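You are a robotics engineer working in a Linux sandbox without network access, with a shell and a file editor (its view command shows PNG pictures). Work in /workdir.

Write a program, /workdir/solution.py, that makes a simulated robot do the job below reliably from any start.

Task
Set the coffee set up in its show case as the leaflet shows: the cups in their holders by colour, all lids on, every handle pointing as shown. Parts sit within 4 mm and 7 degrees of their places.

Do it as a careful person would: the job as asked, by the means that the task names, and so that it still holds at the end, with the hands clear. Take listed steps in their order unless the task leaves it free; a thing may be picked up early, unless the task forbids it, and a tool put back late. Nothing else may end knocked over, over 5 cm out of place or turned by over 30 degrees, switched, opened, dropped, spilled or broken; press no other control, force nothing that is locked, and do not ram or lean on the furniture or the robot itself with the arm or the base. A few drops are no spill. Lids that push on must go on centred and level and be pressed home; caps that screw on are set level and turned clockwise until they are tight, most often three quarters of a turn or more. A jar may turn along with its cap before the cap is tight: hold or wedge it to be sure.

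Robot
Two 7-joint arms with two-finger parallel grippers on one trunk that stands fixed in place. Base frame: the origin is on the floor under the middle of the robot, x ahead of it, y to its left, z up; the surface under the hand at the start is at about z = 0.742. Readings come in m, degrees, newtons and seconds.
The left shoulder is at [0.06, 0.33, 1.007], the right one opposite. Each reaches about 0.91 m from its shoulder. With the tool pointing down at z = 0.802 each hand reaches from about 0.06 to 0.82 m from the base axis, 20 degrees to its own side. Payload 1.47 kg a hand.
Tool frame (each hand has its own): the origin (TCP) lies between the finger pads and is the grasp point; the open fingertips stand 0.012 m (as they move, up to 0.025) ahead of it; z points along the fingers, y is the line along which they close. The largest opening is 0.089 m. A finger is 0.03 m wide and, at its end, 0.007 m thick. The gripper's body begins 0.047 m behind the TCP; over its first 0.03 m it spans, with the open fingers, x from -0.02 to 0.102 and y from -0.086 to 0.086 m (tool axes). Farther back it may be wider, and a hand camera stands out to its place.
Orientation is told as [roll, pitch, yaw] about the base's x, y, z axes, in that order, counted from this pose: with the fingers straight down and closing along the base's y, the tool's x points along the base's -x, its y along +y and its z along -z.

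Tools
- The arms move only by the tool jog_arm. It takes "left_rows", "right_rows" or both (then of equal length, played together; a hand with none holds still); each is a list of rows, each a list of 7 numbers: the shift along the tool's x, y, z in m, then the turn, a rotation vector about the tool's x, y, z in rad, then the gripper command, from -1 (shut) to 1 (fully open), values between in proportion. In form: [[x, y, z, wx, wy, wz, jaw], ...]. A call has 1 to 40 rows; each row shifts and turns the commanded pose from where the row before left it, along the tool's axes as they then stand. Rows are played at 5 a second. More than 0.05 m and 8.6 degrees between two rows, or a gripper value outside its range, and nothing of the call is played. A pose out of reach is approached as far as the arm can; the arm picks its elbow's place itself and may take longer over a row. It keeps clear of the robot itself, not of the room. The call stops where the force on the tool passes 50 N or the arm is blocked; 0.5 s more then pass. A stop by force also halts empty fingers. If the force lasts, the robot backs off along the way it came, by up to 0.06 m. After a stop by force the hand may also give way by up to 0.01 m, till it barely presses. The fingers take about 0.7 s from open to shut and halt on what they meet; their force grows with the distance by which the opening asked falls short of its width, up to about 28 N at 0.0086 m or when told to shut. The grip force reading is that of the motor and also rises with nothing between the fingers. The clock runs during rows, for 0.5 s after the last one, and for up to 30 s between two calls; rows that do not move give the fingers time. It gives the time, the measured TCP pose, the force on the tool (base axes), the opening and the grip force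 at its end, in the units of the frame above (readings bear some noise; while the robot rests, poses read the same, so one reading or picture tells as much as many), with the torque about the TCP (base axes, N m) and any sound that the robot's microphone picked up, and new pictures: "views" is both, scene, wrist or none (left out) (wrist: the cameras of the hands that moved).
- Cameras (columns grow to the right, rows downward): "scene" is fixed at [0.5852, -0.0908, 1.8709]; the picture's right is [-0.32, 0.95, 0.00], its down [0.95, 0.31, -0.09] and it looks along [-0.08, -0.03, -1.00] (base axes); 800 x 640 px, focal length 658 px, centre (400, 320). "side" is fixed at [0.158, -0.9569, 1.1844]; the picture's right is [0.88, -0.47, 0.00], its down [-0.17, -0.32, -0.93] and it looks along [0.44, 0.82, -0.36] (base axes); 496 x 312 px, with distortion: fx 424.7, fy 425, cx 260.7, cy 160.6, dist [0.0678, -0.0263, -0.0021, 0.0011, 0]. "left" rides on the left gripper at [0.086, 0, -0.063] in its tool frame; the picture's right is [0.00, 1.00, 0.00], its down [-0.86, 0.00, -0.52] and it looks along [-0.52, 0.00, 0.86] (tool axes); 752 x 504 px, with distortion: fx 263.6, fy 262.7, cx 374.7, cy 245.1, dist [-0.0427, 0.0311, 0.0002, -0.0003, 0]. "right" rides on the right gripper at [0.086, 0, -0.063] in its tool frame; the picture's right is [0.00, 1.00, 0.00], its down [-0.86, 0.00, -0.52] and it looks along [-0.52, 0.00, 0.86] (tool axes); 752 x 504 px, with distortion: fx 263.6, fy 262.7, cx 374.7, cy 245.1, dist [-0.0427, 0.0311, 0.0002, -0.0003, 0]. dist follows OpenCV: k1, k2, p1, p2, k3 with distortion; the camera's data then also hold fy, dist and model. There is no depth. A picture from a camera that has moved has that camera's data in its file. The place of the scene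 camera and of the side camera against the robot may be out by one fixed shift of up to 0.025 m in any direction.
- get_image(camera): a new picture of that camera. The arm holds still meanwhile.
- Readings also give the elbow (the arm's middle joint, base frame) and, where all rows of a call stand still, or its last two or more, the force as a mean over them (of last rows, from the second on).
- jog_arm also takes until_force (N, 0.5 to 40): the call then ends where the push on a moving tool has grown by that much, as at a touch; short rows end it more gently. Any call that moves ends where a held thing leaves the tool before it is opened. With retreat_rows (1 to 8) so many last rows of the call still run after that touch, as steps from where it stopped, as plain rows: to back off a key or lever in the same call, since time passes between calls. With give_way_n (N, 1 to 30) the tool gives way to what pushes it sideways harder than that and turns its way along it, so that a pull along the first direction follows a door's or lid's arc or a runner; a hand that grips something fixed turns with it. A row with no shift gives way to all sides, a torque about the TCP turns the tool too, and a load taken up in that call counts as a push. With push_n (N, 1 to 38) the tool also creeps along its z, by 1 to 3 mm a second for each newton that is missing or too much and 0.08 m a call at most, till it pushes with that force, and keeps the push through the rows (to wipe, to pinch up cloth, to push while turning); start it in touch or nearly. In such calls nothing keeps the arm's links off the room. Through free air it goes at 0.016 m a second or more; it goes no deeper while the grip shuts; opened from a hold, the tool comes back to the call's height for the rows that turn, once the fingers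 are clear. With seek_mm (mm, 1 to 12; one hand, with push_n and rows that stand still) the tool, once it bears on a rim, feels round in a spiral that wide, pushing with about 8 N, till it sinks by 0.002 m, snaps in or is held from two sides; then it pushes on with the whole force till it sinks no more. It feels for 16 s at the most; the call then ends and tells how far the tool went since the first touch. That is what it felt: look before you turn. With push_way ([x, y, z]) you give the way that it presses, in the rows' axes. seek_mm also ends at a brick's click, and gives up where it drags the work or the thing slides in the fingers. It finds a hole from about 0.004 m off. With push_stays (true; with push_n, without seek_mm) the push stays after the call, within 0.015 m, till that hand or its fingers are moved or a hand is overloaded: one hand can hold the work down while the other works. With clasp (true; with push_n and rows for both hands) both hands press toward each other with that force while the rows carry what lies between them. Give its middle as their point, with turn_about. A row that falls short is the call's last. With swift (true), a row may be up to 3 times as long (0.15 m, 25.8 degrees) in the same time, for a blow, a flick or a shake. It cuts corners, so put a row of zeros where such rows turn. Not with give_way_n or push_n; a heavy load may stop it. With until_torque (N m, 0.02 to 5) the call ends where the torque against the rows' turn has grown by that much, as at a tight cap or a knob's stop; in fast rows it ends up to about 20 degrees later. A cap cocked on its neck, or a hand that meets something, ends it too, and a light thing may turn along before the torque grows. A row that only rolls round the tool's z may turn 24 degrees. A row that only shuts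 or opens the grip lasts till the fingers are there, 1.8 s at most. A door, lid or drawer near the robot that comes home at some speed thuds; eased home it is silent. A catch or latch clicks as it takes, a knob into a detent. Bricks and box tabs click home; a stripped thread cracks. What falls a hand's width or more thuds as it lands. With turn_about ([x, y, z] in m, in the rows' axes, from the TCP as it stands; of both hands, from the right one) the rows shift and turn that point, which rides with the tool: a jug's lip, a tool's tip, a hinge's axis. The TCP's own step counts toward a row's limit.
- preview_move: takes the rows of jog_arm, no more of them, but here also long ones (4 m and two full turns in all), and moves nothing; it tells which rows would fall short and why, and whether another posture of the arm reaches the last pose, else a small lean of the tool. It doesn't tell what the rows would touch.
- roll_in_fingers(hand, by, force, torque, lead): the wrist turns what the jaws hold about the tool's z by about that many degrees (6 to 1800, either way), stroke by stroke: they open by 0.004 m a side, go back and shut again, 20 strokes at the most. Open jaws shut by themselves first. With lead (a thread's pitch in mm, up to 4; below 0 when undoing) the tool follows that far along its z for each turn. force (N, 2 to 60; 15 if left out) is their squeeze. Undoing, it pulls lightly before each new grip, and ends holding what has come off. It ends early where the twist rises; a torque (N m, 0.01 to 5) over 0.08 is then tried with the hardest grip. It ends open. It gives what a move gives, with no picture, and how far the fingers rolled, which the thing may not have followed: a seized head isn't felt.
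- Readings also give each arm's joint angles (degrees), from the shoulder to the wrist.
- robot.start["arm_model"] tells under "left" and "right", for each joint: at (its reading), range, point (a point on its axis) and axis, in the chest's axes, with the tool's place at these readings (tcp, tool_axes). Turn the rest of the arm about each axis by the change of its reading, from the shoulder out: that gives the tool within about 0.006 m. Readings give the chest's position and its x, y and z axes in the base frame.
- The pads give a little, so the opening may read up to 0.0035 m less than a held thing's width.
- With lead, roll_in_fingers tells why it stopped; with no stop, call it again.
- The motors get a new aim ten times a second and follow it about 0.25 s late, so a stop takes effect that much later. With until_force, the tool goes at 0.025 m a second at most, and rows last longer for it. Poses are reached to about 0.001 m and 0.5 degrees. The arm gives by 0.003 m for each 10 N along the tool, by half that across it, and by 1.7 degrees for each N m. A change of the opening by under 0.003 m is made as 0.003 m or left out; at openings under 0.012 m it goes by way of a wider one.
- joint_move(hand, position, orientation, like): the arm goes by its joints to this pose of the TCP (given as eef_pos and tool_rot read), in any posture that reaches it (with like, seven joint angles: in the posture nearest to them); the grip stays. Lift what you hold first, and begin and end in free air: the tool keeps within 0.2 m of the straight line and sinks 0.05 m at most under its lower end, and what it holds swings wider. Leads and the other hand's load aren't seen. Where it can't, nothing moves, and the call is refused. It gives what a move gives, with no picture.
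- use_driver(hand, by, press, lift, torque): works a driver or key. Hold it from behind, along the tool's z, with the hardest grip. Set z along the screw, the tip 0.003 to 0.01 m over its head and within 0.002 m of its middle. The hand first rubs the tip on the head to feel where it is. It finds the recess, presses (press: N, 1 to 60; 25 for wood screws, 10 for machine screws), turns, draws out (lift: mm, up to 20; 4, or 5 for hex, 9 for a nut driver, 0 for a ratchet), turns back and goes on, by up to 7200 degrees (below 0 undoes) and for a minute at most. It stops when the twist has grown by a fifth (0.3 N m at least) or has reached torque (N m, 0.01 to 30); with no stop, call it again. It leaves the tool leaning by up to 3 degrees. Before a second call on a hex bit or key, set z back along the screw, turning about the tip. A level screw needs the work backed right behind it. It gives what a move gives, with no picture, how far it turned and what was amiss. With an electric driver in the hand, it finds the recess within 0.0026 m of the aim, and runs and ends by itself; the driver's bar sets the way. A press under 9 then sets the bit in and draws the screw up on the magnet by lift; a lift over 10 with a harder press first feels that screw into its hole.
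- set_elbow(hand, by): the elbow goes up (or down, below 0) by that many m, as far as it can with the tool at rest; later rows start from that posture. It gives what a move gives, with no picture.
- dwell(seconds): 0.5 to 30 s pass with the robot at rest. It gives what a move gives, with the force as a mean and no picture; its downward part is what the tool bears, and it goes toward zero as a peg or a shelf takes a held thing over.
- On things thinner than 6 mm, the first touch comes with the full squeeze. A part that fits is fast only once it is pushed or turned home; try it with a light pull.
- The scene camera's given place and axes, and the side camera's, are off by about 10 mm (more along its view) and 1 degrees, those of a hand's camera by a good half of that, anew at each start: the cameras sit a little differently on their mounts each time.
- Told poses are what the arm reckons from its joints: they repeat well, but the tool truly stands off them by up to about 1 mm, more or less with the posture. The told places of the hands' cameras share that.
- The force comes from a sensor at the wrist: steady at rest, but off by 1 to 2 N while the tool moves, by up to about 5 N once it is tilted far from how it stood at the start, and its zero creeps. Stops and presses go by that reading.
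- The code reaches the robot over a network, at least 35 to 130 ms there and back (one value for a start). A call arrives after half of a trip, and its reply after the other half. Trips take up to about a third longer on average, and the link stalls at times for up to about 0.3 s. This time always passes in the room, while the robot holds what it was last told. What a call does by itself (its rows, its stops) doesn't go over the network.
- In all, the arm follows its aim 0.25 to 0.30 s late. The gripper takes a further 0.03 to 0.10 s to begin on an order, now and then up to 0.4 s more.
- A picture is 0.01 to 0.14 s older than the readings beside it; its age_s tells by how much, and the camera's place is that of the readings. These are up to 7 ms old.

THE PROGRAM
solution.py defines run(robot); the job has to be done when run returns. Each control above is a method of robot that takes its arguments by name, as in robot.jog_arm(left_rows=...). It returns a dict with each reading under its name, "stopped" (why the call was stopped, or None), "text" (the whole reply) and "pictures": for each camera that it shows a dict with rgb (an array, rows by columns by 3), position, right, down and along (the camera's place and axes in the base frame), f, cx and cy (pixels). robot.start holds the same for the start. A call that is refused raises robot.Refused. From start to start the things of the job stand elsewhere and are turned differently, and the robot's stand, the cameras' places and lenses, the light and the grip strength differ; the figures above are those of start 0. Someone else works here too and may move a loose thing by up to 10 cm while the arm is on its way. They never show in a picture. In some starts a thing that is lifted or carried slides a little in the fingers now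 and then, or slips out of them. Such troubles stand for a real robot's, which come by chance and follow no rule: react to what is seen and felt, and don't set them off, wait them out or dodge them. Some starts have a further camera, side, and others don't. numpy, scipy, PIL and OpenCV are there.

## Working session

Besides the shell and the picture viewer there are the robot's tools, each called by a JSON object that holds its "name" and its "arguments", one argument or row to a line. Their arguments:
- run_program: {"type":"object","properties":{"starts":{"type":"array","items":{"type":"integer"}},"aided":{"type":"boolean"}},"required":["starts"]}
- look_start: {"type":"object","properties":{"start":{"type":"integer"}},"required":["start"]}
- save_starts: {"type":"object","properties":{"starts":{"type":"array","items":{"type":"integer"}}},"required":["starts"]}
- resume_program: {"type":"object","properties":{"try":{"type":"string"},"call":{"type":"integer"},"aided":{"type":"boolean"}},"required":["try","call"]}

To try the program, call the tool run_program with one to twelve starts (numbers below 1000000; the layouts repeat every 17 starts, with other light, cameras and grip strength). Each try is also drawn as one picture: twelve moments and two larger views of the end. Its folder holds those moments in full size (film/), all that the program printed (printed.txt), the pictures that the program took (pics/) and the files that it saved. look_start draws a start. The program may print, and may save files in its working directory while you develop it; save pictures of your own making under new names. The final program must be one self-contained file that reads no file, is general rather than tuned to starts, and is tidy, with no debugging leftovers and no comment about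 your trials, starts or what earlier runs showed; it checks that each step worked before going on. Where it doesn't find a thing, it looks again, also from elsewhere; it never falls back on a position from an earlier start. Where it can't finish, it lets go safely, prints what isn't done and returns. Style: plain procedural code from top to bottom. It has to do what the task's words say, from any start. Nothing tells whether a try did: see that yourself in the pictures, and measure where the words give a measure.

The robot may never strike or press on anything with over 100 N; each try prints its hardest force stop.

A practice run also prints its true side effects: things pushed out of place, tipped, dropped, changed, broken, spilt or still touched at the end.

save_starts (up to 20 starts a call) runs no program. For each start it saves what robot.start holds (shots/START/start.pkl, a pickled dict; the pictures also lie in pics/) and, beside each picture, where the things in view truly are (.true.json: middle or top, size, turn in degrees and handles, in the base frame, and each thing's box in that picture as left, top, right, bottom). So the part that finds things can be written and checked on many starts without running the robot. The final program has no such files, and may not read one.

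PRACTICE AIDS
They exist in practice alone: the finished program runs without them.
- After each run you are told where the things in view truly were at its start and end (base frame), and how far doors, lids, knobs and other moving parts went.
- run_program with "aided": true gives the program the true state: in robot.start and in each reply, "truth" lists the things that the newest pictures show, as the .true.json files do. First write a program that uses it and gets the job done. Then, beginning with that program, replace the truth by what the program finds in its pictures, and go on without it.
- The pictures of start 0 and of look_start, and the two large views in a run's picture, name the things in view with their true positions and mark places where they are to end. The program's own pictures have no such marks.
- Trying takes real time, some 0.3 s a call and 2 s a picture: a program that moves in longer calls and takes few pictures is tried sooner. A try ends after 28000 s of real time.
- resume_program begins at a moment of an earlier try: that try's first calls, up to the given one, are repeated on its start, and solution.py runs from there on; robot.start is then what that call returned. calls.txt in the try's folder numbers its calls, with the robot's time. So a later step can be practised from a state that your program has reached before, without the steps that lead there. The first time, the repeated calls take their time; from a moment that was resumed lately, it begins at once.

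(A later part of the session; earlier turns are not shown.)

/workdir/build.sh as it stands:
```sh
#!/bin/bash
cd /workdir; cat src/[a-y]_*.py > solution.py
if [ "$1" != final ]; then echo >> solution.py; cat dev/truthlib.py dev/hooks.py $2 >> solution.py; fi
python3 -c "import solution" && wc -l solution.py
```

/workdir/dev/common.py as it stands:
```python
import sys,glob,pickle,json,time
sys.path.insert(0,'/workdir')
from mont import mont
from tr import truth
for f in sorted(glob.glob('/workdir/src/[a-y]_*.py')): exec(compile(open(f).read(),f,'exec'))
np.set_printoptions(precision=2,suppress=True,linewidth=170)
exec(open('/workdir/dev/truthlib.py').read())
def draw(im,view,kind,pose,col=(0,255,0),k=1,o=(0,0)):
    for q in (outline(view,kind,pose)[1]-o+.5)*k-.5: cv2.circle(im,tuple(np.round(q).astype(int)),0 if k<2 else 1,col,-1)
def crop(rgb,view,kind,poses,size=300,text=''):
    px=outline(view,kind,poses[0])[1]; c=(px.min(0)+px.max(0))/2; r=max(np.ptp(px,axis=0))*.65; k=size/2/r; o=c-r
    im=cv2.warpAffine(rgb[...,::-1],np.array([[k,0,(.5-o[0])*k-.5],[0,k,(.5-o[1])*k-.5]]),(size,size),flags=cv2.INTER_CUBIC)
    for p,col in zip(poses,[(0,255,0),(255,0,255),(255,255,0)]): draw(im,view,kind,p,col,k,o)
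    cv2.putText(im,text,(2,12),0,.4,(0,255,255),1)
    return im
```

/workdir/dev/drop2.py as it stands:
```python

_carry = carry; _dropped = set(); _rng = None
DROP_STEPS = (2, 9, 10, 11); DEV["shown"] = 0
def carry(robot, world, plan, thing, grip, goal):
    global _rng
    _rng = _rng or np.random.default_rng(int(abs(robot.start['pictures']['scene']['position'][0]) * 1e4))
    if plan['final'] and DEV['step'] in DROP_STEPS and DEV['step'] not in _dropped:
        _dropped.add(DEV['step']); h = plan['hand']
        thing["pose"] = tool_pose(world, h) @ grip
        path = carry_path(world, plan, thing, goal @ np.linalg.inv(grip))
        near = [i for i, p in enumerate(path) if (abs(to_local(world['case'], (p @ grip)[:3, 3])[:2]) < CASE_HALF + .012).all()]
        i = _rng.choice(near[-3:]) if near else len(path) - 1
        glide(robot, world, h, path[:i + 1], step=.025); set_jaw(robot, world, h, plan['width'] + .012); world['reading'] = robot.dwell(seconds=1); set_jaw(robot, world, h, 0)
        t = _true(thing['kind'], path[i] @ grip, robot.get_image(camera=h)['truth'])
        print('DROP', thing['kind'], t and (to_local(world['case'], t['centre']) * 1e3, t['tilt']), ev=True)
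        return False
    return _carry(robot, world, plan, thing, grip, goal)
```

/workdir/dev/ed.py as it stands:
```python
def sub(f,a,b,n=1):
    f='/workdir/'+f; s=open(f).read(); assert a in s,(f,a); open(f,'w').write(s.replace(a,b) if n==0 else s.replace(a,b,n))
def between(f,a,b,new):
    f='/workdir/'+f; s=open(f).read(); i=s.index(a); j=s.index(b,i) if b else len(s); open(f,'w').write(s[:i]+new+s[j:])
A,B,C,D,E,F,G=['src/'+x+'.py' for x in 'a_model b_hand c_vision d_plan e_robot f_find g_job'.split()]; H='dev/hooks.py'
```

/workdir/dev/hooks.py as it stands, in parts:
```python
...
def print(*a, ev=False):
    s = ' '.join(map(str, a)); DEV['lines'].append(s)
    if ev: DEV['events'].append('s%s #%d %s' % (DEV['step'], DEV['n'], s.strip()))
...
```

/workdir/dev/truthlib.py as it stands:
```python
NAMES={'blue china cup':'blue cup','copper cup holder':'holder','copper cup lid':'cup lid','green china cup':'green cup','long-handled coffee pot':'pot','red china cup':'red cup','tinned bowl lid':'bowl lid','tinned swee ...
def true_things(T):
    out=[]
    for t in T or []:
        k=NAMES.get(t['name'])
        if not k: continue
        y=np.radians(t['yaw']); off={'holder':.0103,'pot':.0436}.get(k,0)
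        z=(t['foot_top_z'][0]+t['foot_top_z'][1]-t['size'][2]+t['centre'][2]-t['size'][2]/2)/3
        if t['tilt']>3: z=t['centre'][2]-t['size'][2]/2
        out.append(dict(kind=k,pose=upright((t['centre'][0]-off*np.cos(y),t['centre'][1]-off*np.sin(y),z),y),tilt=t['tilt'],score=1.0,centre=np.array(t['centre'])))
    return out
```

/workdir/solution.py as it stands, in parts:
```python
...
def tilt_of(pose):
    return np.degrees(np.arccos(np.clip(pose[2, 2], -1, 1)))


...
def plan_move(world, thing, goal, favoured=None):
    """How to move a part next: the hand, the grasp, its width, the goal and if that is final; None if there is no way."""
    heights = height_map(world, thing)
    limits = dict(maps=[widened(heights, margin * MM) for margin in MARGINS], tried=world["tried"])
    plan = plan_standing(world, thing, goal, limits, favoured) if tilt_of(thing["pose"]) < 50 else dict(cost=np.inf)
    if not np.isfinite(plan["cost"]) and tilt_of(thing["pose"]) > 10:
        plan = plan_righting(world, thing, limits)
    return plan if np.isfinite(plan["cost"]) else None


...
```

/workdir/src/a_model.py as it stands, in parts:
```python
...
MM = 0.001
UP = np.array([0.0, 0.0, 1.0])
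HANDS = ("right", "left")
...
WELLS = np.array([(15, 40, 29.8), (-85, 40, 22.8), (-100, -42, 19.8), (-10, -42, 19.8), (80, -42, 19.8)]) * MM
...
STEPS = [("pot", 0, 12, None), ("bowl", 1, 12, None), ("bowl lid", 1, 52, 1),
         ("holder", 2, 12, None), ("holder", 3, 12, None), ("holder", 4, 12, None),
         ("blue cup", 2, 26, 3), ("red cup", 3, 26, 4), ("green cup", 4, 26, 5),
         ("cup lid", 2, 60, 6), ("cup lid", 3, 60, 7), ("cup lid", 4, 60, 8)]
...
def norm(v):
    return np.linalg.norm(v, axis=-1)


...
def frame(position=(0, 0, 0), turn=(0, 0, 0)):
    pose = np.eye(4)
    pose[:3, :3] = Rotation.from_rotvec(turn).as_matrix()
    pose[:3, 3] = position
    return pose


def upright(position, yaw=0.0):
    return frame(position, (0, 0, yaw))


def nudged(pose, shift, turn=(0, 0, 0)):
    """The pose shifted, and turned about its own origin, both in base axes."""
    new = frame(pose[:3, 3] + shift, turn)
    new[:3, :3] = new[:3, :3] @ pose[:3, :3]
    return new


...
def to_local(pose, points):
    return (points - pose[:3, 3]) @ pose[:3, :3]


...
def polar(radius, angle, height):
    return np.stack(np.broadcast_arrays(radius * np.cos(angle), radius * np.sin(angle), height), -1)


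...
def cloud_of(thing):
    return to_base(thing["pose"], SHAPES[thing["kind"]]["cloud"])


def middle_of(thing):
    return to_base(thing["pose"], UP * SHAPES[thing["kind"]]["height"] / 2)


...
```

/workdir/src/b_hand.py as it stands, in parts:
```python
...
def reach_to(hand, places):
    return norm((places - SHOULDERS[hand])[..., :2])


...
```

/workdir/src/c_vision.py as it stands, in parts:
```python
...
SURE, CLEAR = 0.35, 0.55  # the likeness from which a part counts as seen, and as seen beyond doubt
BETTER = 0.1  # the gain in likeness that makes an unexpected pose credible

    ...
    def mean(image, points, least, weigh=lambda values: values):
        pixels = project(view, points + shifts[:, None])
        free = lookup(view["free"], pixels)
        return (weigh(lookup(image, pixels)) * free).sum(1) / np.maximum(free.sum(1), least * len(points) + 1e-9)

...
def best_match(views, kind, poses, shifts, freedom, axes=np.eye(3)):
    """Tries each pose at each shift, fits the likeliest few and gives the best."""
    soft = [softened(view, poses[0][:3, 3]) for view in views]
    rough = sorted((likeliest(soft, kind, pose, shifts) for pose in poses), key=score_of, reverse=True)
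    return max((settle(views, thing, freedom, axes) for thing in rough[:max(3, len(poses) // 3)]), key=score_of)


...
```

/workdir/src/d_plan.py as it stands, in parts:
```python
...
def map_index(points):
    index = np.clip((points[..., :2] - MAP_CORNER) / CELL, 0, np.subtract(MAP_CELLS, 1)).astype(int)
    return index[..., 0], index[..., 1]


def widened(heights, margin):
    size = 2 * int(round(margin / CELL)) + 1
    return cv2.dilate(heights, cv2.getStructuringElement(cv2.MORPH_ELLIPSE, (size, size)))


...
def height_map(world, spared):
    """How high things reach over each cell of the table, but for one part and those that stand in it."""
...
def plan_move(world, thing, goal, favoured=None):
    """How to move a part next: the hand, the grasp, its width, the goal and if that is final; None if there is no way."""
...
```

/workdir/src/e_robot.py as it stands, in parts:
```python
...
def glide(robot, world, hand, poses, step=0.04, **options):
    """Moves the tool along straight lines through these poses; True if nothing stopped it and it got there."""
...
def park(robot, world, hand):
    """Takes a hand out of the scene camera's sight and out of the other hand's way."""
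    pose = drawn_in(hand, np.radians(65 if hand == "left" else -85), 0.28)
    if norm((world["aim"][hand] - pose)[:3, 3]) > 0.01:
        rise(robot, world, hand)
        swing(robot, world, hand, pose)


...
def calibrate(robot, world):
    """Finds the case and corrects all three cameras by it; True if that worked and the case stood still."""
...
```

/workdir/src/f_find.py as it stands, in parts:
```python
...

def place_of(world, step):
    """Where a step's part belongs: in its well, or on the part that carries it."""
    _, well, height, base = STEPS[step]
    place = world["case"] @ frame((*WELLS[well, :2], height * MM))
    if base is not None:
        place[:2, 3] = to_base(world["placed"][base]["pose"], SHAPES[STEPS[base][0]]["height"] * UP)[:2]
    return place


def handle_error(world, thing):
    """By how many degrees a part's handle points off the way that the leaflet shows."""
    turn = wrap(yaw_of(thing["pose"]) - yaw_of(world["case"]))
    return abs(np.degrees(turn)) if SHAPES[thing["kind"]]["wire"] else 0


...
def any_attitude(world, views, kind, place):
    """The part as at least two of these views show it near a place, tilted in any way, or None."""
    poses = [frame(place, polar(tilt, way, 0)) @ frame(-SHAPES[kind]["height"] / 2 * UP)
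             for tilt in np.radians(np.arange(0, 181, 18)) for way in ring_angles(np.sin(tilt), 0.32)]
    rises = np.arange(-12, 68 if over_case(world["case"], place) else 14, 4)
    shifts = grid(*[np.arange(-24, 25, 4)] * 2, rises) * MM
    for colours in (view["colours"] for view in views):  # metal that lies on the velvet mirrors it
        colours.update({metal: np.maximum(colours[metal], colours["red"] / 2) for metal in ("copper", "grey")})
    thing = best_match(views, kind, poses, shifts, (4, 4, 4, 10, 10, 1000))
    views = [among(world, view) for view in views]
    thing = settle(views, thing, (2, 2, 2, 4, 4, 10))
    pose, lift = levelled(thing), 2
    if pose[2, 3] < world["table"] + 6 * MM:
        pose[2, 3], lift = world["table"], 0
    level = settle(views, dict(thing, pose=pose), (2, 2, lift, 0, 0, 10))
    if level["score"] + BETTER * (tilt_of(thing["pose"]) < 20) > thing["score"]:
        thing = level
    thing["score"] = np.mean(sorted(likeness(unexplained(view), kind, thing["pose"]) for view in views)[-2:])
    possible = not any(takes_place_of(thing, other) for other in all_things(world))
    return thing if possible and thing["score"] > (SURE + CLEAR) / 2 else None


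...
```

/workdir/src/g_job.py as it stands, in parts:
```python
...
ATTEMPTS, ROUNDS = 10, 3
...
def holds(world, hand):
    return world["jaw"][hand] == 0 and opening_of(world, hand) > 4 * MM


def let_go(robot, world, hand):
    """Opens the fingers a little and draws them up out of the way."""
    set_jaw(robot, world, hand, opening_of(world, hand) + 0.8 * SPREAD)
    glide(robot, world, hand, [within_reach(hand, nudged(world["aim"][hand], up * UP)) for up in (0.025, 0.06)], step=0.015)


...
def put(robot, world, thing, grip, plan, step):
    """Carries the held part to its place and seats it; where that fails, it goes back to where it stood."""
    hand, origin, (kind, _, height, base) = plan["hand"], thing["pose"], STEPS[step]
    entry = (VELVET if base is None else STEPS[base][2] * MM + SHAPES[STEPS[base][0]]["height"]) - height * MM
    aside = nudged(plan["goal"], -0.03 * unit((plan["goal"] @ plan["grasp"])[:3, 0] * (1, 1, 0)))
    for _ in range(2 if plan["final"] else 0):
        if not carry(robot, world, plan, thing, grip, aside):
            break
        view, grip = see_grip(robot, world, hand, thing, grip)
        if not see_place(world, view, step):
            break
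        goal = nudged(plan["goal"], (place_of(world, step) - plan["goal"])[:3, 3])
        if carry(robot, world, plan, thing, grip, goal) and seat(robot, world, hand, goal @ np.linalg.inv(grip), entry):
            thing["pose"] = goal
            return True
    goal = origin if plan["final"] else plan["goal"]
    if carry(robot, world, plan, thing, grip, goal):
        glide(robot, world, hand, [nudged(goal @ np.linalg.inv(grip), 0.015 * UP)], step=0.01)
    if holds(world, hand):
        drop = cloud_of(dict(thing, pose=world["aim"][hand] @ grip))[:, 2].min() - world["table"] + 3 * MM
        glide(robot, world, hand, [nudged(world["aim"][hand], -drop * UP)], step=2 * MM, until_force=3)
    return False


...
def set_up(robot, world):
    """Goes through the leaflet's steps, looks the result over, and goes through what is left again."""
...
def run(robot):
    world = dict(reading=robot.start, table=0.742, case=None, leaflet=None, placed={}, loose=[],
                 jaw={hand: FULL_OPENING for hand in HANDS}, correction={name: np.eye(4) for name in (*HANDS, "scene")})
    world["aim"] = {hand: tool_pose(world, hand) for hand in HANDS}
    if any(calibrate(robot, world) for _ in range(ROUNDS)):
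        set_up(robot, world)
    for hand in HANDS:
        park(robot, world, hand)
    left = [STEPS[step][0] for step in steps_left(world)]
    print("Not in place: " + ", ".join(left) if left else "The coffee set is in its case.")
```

View /workdir/v/a.jpg

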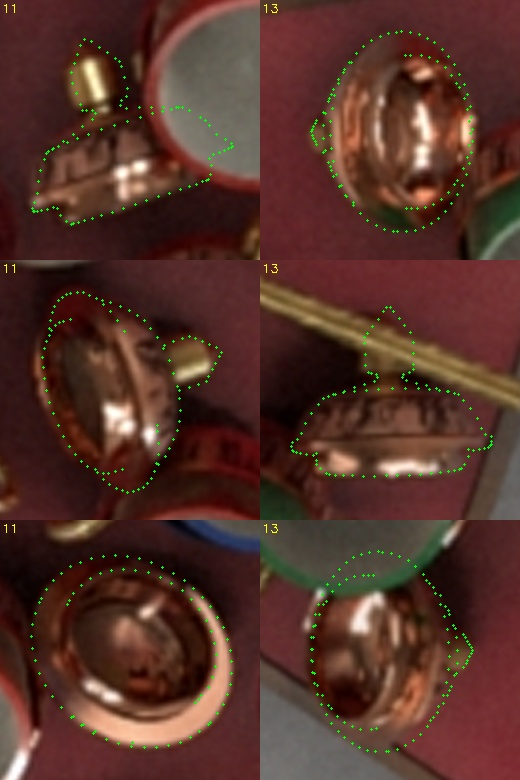

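```bash
cd /workdir && cat > /tmp/e11.py <<'E'
exec(open('dev/ed.py').read())
between(F,'    for colours in (view["colours"]','    thing = best_match(views, kind, poses, shifts','')
sub(F,'thing["score"] > (SURE + CLEAR) / 2 else None','thing["score"] > (FAINT if kind == "cup lid" else FALLEN) else None')
sub(C,'BETTER = 0.1 ','FALLEN, FAINT = 0.48, 0.3  # the same for a fallen part, and for a fallen cup lid, which is as dark as the velvet\nBETTER = 0.1 ')
E
python3 /tmp/e11.py; ./build.sh dev dev/drop2.py
```

```text
1616 solution.py
```

{"name": "run_program", "arguments": {
  "starts": [12,15,16],
  "aided": true
}}

```text
start 12: the program ran to its end; ended at 870 s after 517 calls; force stops 0; side effects: none; picture: runs/016_start12/film.png
truly, at the start (base frame, m): copper cup holder middle [0.539, -0.105, 0.755], turned 80.0 degrees; blue china cup middle [0.753, -0.387, 0.753], turned -132.0 degrees; copper cup lid middle [0.552, -0.485, 0.753], turned -108.0 degrees; copper cup holder middle [0.506, 0.011, 0.755], turned -149.0 degrees; red china cup middle [0.427, -0.234, 0.753], turned 59.0 degrees; copper cup lid middle [0.625, -0.465, 0.753], turned 88.0 degrees; copper cup holder middle [0.74, 0.084, 0.755], turned 144.0 degrees; green china cup middle [0.528, -0.23, 0.753], turned 103.0 degrees; copper cup lid middle [0.773, -0.526, 0.753], turned -75.0 degrees; tinned sweet bowl middle [0.522, 0.228, 0.756], turned 73.0 degrees; tinned bowl lid middle [0.555, -0.57, 0.753], turned 109.0 degrees; long-handled coffee pot middle [0.634, 0.244, 0.778], turned 84.0 degrees; velvet-lined show case middle [0.681, -0.153, 0.745], turned -87.0 degrees
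truly, at the end (base frame, m): copper cup holder middle [0.644, -0.246, 0.767], turned -87.0 degrees; blue china cup middle [0.635, -0.054, 0.779], turned -98.0 degrees; copper cup lid middle [0.64, -0.146, 0.813], turned -71.0 degrees; copper cup holder middle [0.64, -0.155, 0.767], turned -87.0 degrees; red china cup middle [0.639, -0.146, 0.779], turned 65.0 degrees; copper cup lid middle [0.636, -0.053, 0.813], turned -15.0 degrees; copper cup holder middle [0.635, -0.065, 0.767], turned -86.0 degrees; green china cup middle [0.644, -0.235, 0.779], turned 105.0 degrees; copper cup lid middle [0.644, -0.234, 0.813], turned -73.0 degrees; tinned sweet bowl middle [0.717, -0.066, 0.768], turned 46.0 degrees; tinned bowl lid middle [0.717, -0.066, 0.805], turned 150.0 degrees; long-handled coffee pot middle [0.724, -0.21, 0.79], turned -87.0 degrees

The coffee set is in its case. END 0.7/0/y0 0.5/0 0.5/0 0.8/0/y1 1.1/0/y0 0.7/0/y0 1.8/0 0.9/0 0.8/0 3.2/0 1.7/0 1.3/0 real 636

start 15: the program ran to its end; ended at 1284 s after 741 calls; force stops 0; side effects: none; picture: runs/016_start15/film.png
truly, at the start (base frame, m): copper cup holder middle [0.527, -0.041, 0.767], turned -137.0 degrees; blue china cup middle [0.729, -0.519, 0.765], turned -1.0 degrees; copper cup lid middle [0.448, -0.478, 0.765], turned 97.0 degrees; copper cup holder middle [0.662, -0.081, 0.767], turned -173.0 degrees; red china cup middle [0.539, -0.511, 0.765], turned -85.0 degrees; copper cup lid middle [0.619, -0.625, 0.765], turned 60.0 degrees; copper cup holder middle [0.813, -0.072, 0.767], turned 99.0 degrees; green china cup middle [0.615, -0.541, 0.765], turned -162.0 degrees; copper cup lid middle [0.743, -0.665, 0.765], turned -75.0 degrees; tinned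 sweet bowl middle [0.629, 0.113, 0.768], turned 166.0 degrees; tinned bowl lid middle [0.38, -0.651, 0.765], turned 4.0 degrees; long-handled coffee pot middle [0.77, 0.099, 0.791], turned -32.0 degrees; velvet-lined show case middle [0.666, -0.314, 0.758], turned -95.0 degrees
truly, at the end (base frame, m): copper cup holder middle [0.633, -0.221, 0.779], turned -96.0 degrees; blue china cup middle [0.634, -0.212, 0.791], turned 24.0 degrees; copper cup lid middle [0.634, -0.212, 0.825], turned 75.0 degrees; copper cup holder middle [0.624, -0.311, 0.779], turned -94.0 degrees; red china cup middle [0.626, -0.302, 0.791], turned -62.0 degrees; copper cup lid middle [0.626, -0.302, 0.825], turned 76.0 degrees; copper cup holder middle [0.616, -0.4, 0.779], turned -98.0 degrees; green china cup middle [0.617, -0.389, 0.791], turned -149.0 degrees; copper cup lid middle [0.617, -0.389, 0.825], turned 5.0 degrees; tinned sweet bowl middle [0.713, -0.234, 0.78], turned 131.0 degrees; tinned bowl lid middle [0.713, -0.235, 0.817], turned 142.0 degrees; long-handled coffee pot middle [0.699, -0.377, 0.803], turned -96.0 degrees

The coffee set is in its case. END 1.6/0/y-1 1.2/0 2.2/0 1.2/0/y-1 0.5/0/y1 0.4/0/y-3 1.7/0 1.9/0 1.1/0 1.7/0 1.9/0 1.1/0 real 946

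start 16: the program ran to its end; ended at 1424 s after 767 calls; force stops 0; side effects: none; picture: runs/016_start16/film.png
truly, at the start (base frame, m): copper cup holder middle [0.465, -0.052, 0.766], turned 149.0 degrees; blue china cup middle [0.719, -0.454, 0.764], turned -99.0 degrees; copper cup lid middle [0.567, -0.419, 0.764], turned 88.0 degrees; copper cup holder middle [0.641, 0.088, 0.766], turned 85.0 degrees; red china cup middle [0.383, -0.285, 0.764], turned 66.0 degrees; copper cup lid middle [0.643, -0.518, 0.764], turned -111.0 degrees; copper cup holder middle [0.726, 0.022, 0.766], turned -180.0 degrees; green china cup middle [0.656, -0.401, 0.764], turned -86.0 degrees; copper cup lid middle [0.821, -0.464, 0.764], turned -102.0 degrees; tinned sweet bowl middle [0.52, 0.215, 0.767], turned -33.0 degrees; tinned bowl lid middle [0.477, -0.574, 0.764], turned 14.0 degrees; long-handled coffee pot middle [0.689, 0.238, 0.79], turned -14.0 degrees; velvet-lined show case middle [0.658, -0.199, 0.757], turned -94.0 degrees
truly, at the end (base frame, m): copper cup holder middle [0.612, -0.287, 0.778], turned -90.0 degrees; blue china cup middle [0.624, -0.098, 0.79], turned -73.0 degrees; copper cup lid middle [0.623, -0.097, 0.824], turned 62.0 degrees; copper cup holder middle [0.622, -0.107, 0.778], turned -94.0 degrees; red china cup middle [0.616, -0.185, 0.79], turned 78.0 degrees; copper cup lid middle [0.612, -0.276, 0.824], turned -160.0 degrees; copper cup holder middle [0.615, -0.196, 0.778], turned -93.0 degrees; green china cup middle [0.612, -0.276, 0.79], turned -72.0 degrees; copper cup lid middle [0.616, -0.185, 0.824], turned -67.0 degrees; tinned sweet bowl middle [0.702, -0.117, 0.779], turned -66.0 degrees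; tinned bowl lid middle [0.703, -0.117, 0.816], turned 11.0 degrees; long-handled coffee pot middle [0.696, -0.261, 0.802], turned -90.0 degrees

The coffee set is in its case. END 1.8/0/y3 0.9/0 1.0/0 1.5/0/y-1 1.5/0/y0 0.2/0/y3 2.9/0 1.9/0 0.7/0 1.7/0 1.9/0 0.7/0 real 1101
```

```bash
cd /workdir; for r in runs/016*; do echo == $r; grep -E "DROP|plan None|RELAY.*tilt [1-9]|take False|seat False|seat True [3-9]|STOP|twist|REVIEW|not seen|glide fail" $r/trace.txt | sed 's/err\[[^]]*\]//; s/ j7.*//; s/  */ /g; s/array//' | cut -c1-100; done; python3 - <<'E'
import re,glob,numpy as np
rows={}
for f in glob.glob('runs/01[0246]*/trace.txt')+glob.glob('runs/009*/trace.txt'):
    L=open(f).read().split('\n')
    for a,b in zip(L,L[1:]):
        m=re.match(r'\s+refit #\d+ (move_part|check_on) (.*?) True',a); h=re.match(r'\s+home True \[(.*?)\]',b)
        if m and h: rows.setdefault(m[2].split()[-1] if 'cup'==m[2].split()[-1] else m[2],[]).append([float(x) for x in h[1].split()])
for k,v in rows.items():
    v=np.array(v); print(k,len(v),v.mean(0).round(2),v.std(0).round(2),np.linalg.norm(v[:,:2],axis=1).max().round(1))
E
```

```text
== runs/016_start12
DROP bowl lid (([-40.9, -11.8, 43.5]), 0)
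DROP cup lid (([-59.4, -9.4, 49.5]), 43)
DROP cup lid (([ 34.1, -65.9, 44.5]), 4)
DROP cup lid (([ -8.8, -40.8, 80.5]), 0)
REVIEW [] [0.4, 1.4, 0.8, 0.7]
== runs/016_start15
DROP bowl lid (([-138.5, 41.6, 56.2]), 53)
 plan bowl lid [ 718.9 -194.3] s0.70 y0.0 tilt 51.2/53 right cost 3.9 RELAY [ 452.1 -183.2] tilt 11 
 seat True 3
DROP cup lid (([ 38.5, -159.7, 19.2]), 0)
DROP cup lid (([89.5, -4. , 35.2]), 124)
 plan cup lid [ 659.2 -418.5] s0.44 y0.0 tilt 120.8/124 right cost 28.5 RELAY [ 533.1 -580. ] tilt 8
 plan cup lid [ 530.8 -582.4] s0.55 y0.0 tilt 119.0/124 right cost 6.0 RELAY [ 533.4 -576. ] tilt 31
DROP cup lid (([ -8.9, -42.2, 79.2]), 0)
 plan cup lid [ 451.5 -251.2] s0.68 y0.0 tilt 122.7/124 right cost 8.3 RELAY [ 460.6 -192.7] tilt 27
REVIEW [5] [0.4, 2.3, 1.5, 4.9]
 twist 4.9 > 0.5
REVIEW [] [0.5, 2.6, 1.9, 2.5]
== runs/016_start16
 take False 0.0888
DROP bowl lid (([ -6.2, -22.2, 36.2]), 119)
 plan bowl lid [ 617.4 -186.8] s0.59 y0.0 tilt 123.1/119 right cost 17.0 RELAY [426.7 106. ] tilt 83
 STOP glide in row 6 (right hand): the held thing left the tool; the com
 plan bowl lid [ 630.6 -167.3] s0.86 y0.0 tilt 156.0/155 right cost 20.3 RELAY [420.1 102.4] tilt 11
 STOP glide in row 5 (right hand): the held thing left the tool; the com
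 plan bowl lid [621.9 -98.3] s0.53 y0.0 tilt 118.3/117 right cost 16.0 RELAY [419.8 102. ] tilt 60 l
 STOP glide in row 6 (right hand): the held thing left the tool; the com
 seat True 3
DROP cup lid (([-31.7, 16.4, 36.2]), 124)
 plan cup lid [ 664. -177.2] s0.52 y0.0 tilt 125.4/124 right cost 37.6 RELAY [ 455. -120.7] tilt 106
 STOP glide in row 3 (right hand): the held thing left the tool; the com
 plan cup lid [ 662.2 -178.5] s0.41 y0.0 tilt 126.3/124 right cost 38.1 RELAY [ 463.1 -113. ] tilt 1
 STOP glide in row 3 (right hand): the held thing left the tool; the com
 plan None cup lid [ 658.3 -179.4 791.2]
 plan cup lid [ 657.5 -179.9] s0.37 y0.0 tilt 122.3/124 right cost 32.9 RELAY [443.5 -39.8] tilt 107
 take False 0.0525
 plan cup lid [ 659.4 -183.4] s0.42 y0.0 tilt 127.2/124 left cost 35.9 RELAY [453.3 -32. ] tilt 104 
 glide fail let_go [-1.1 1.3 -3.7] [48.4, 53.7, -3.2, 64.1, -35.7, 41.7, 69.6]
 take False 0.0527
 plan cup lid [ 656.6 -186.4] s0.46 y0.0 tilt 124.8/124 right cost 26.0 RELAY [ 451.5 -108.6] tilt 7
DROP cup lid (([-99.6, -42.6, 80.2]), 0)
DROP cup lid (([181.8, -38.6, 20.2]), 0)
REVIEW [] [3.0, 0.9, 0.7, 0.9]
pot 14 [-0.01  0.04  0.05] [0.49 1.03 0.67] 1.7
bowl 13 [-0.28 -0.39  0.02] [0.64 0.73 0.04] 2.3
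bowl lid 13 [0.08 0.12 0.08] [0.5  0.5  0.07] 1.1
holder 38 [ 0.24 -0.09  0.01] [0.51 0.87 0.07] 2.0
cup 38 [0.37 0.16 0.04] [0.52 0.75 0.05] 3.1
cup lid 37 [0.25 0.08 0.05] [0.4  0.46 0.05] 1.3
```

```bash
cd /workdir && cat > /tmp/e12.py <<'E'
exec(open('dev/ed.py').read())
between(F,'def place_of','def handle_error','''def place_of(world, step):
    """Where a step's part belongs: over its well's middle, or halfway from there to that of the part under it."""
    _, well, height, base = STEPS[step]
    place = world["case"] @ frame((*WELLS[well, :2], height * MM))
    if base is not None:
        place[:2, 3] = (place[:2, 3] + middle_of(world["placed"][base])[:2]) / 2
    return place


''')
sub(G,'''    if any(calibrate(robot, world) for _ in range(ROUNDS)):
        set_up(robot, world)
    for hand in HANDS:
        park(robot, world, hand)
''','''    try:
        if any(calibrate(robot, world) for _ in range(ROUNDS)):
            set_up(robot, world)
        else:
            print("The empty case wasn't found.")
    except Exception as error:  # whatever goes wrong, the hands end empty and clear
        print("Had to stop:", repr(error))
    for hand in HANDS:
        if holds(world, hand):
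            set_down(robot, world, hand, world["aim"][hand][2, 3] - world["table"])
            let_go(robot, world, hand)
        park(robot, world, hand)
''')
sub(G,'''def let_go(''','''def set_down(robot, world, hand, gap):
    """Lowers the hand through a gap till what it holds touches down."""
    glide(robot, world, hand, [nudged(world["aim"][hand], -(gap + 3 * MM) * UP)], step=2 * MM, until_force=3)


def let_go(''')
sub(G,'''        drop = cloud_of(dict(thing, pose=world["aim"][hand] @ grip))[:, 2].min() - world["table"] + 3 * MM
        glide(robot, world, hand, [nudged(world["aim"][hand], -drop * UP)], step=2 * MM, until_force=3)
''','''        foot = cloud_of(dict(thing, pose=world["aim"][hand] @ grip))[:, 2].min()
        set_down(robot, world, hand, foot - world["table"])
''')
E
python3 /tmp/e12.py; cat dev/t3.py | head -8; cat > dev/t4.py <<'E'
src=open('/workdir/dev/t3.py').read().split('\n')
exec(src[0]); rng=np.random.default_rng(int(sys.argv[1])); n=0; bad=[]
for s in range(int(sys.argv[1]),17,2):
    exec('\n'.join(l[4:] for l in src[2:5])); w['tried']={h:[] for h in HANDS}
    if w['leaflet'] is None: w['leaflet']=case@upright((0,.2,0))
    for st,(kind,*_) in enumerate(STEPS):
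        t=min((o for o in w['loose'] if o['kind']==kind),key=lambda o:to_local(case,middle_of(o))[0]); p0=t['pose']; H=widened(height_map(w,t),.008)
        for a in rng.uniform(0,1.5)+np.arange(4)*np.pi/2:
            t['pose']=nudged(p0,polar(rng.uniform(.07,.1),a,0),(0,0,rng.uniform(-.3,.3))); c=cloud_of(t)
            if (H[map_index(c)]>tz+.003).any(): continue
            n+=1
            if plan_move(w,t,place_of(w,st)) is None: bad.append('%d %s %s r%.2f'%(s,kind,t['pose'][:2,3],min(reach_to(h,t['pose'][:3,3]) for h in HANDS)))
        w['loose']=[o for o in w['loose'] if o is not t]; t['pose']=place_of(w,st); w['placed'][st]=t
print(n,len(bad)); print('; '.join(bad))
E
export OMP_NUM_THREADS=1; (timeout 570 python3 dev/t4.py 0 > /tmp/o1 2>&1 & timeout 570 python3 dev/t4.py 1 > /tmp/o2 2>&1; wait); cat /tmp/o1 /tmp/o2
```

```text
exec(open('/workdir/dev/common.py').read())
for s in (map(int,sys.argv[1:]) if sys.argv[1:] else range(17)):
    d,T=truth(s); T=true_things(T); case=[t for t in T if t['kind']=='case'][0]['pose']; tz=case[2,3]
    v=make_view(d['pictures']['scene'],np.eye(4),tz)
    w=dict(case=case,table=tz,leaflet=find_leaflet(v,case),placed={},loose=[t for t in T if t['kind'] in SHAPES])
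    out=[]; t0=time.time()
    for st,(k,*_) in enumerate(STEPS):
        th=[t for t in w['loose'] if t['kind']==k][0]; o=k.replace(' ','')[:5]+':'
329 3
8 holder [0.9 0.3] r0.84; 10 cup lid [ 0.96 -0.43] r0.91; 14 blue cup [ 0.96 -0.32] r0.90
303 4
9 cup lid [ 0.94 -0.52] r0.90; 9 cup lid [ 0.94 -0.64] r0.93; 13 holder [ 0.89 -0.02] r0.88; 15 holder [ 0.9  -0.12] r0.87
```

```bash
cd /workdir && cat > /tmp/e13.py <<'E'
exec(open('dev/ed.py').read())
sub(D,'if not np.isfinite(plan["cost"]) and tilt_of(thing["pose"]) > 10:','if not np.isfinite(plan["cost"]):')
E
python3 /tmp/e13.py; export OMP_NUM_THREADS=1; (timeout 570 python3 dev/t4.py 0 > /tmp/o1 2>&1 & timeout 570 python3 dev/t4.py 1 > /tmp/o2 2>&1; wait); cat /tmp/o1 /tmp/o2; ./build.sh final; awk 'length>120{print FILENAME":"FNR": "$0}' src/*.py; python3 -m pyflakes solution.py 2>&1 | head -3; python3 - <<'E'
import re,ast
s=open('solution.py').read(); t=ast.parse(s)
names=[n.name for n in t.body if isinstance(n,ast.FunctionDef)]+[x.id for n in t.body if isinstance(n,ast.Assign) for g in n.targets for x in ast.walk(g) if isinstance(x,ast.Name)]
loads={x.id for x in ast.walk(t) if isinstance(x,ast.Name) and isinstance(x.ctx,ast.Load)}
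print('unused',[n for n in names if n not in loads])
for f in t.body:
    if isinstance(f,ast.FunctionDef):
        l={x.id for x in ast.walk(f) if isinstance(x,ast.Name) and isinstance(x.ctx,ast.Load)}
        u=[a.arg for a in f.args.args if a.arg not in l]+[x.id for x in ast.walk(f) if isinstance(x,ast.Name) and isinstance(x.ctx,ast.Store) and x.id not in l and x.id!='_']
        if u: print(f.name,u)
E
```

```text
329 2
10 cup lid [ 0.96 -0.43] r0.91; 14 blue cup [ 0.96 -0.32] r0.90
303 3
9 cup lid [ 0.94 -0.52] r0.90; 9 cup lid [ 0.94 -0.64] r0.93; 13 holder [ 0.89 -0.02] r0.88
1495 solution.py
src/a_model.py:36:                      lines=(5, 6, 8), colour="grey", top=(9, "brass"), grip=(30, 12.3, 6.5), girths=[(7, 59), (29, 12.3)]),
src/c_vision.py:42:     view = dict(others=[], told=told, pose=told @ correction, focal=np.array([picture["f"], picture.get("fy", picture["f"])]),
src/d_plan.py:44:                               corner * np.clip(lean / 28, -1, 1)) for heading in np.radians(HEADINGS)] for lean in LEANS])
src/d_plan.py:117:     room = np.minimum(room[map_index(spots)] - radius, room[map_index(spots[:, None] + handle)].min(1, initial=1) + 0.015)
src/d_plan.py:242:     """How to move a part next: the hand, the grasp, its width, the goal and if that is final; None if there is no way."""
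src/d_plan.py:288:     path = [nudged(start, np.array([np.interp(share * lengths[-1], lengths, axis) for axis in route.T]), share * spin * UP)
src/e_robot.py:3: SWEEP = [("right", 0.55, -0.15), ("right", 0.4, -0.45), ("right", 0.7, -0.55), ("left", 0.45, 0.1), ("left", 0.68, 0.25)]
src/e_robot.py:149:         return np.concatenate([dot(project(dict(view, pose=view["told"] @ mount), to_base(case, points)) - found, normals)
src/f_find.py:78:         steps = [np.arange(-(doubt // half), doubt // half + 1) * 2 * half for doubt, half in zip(freedom, (1, 1, 1, 4, 4))]
src/g_job.py:21:     glide(robot, world, hand, [within_reach(hand, nudged(world["aim"][hand], up * UP)) for up in (0.025, 0.06)], step=0.015)
python3.13: No module named pyflakes
unused ['run']
put ['kind']
```

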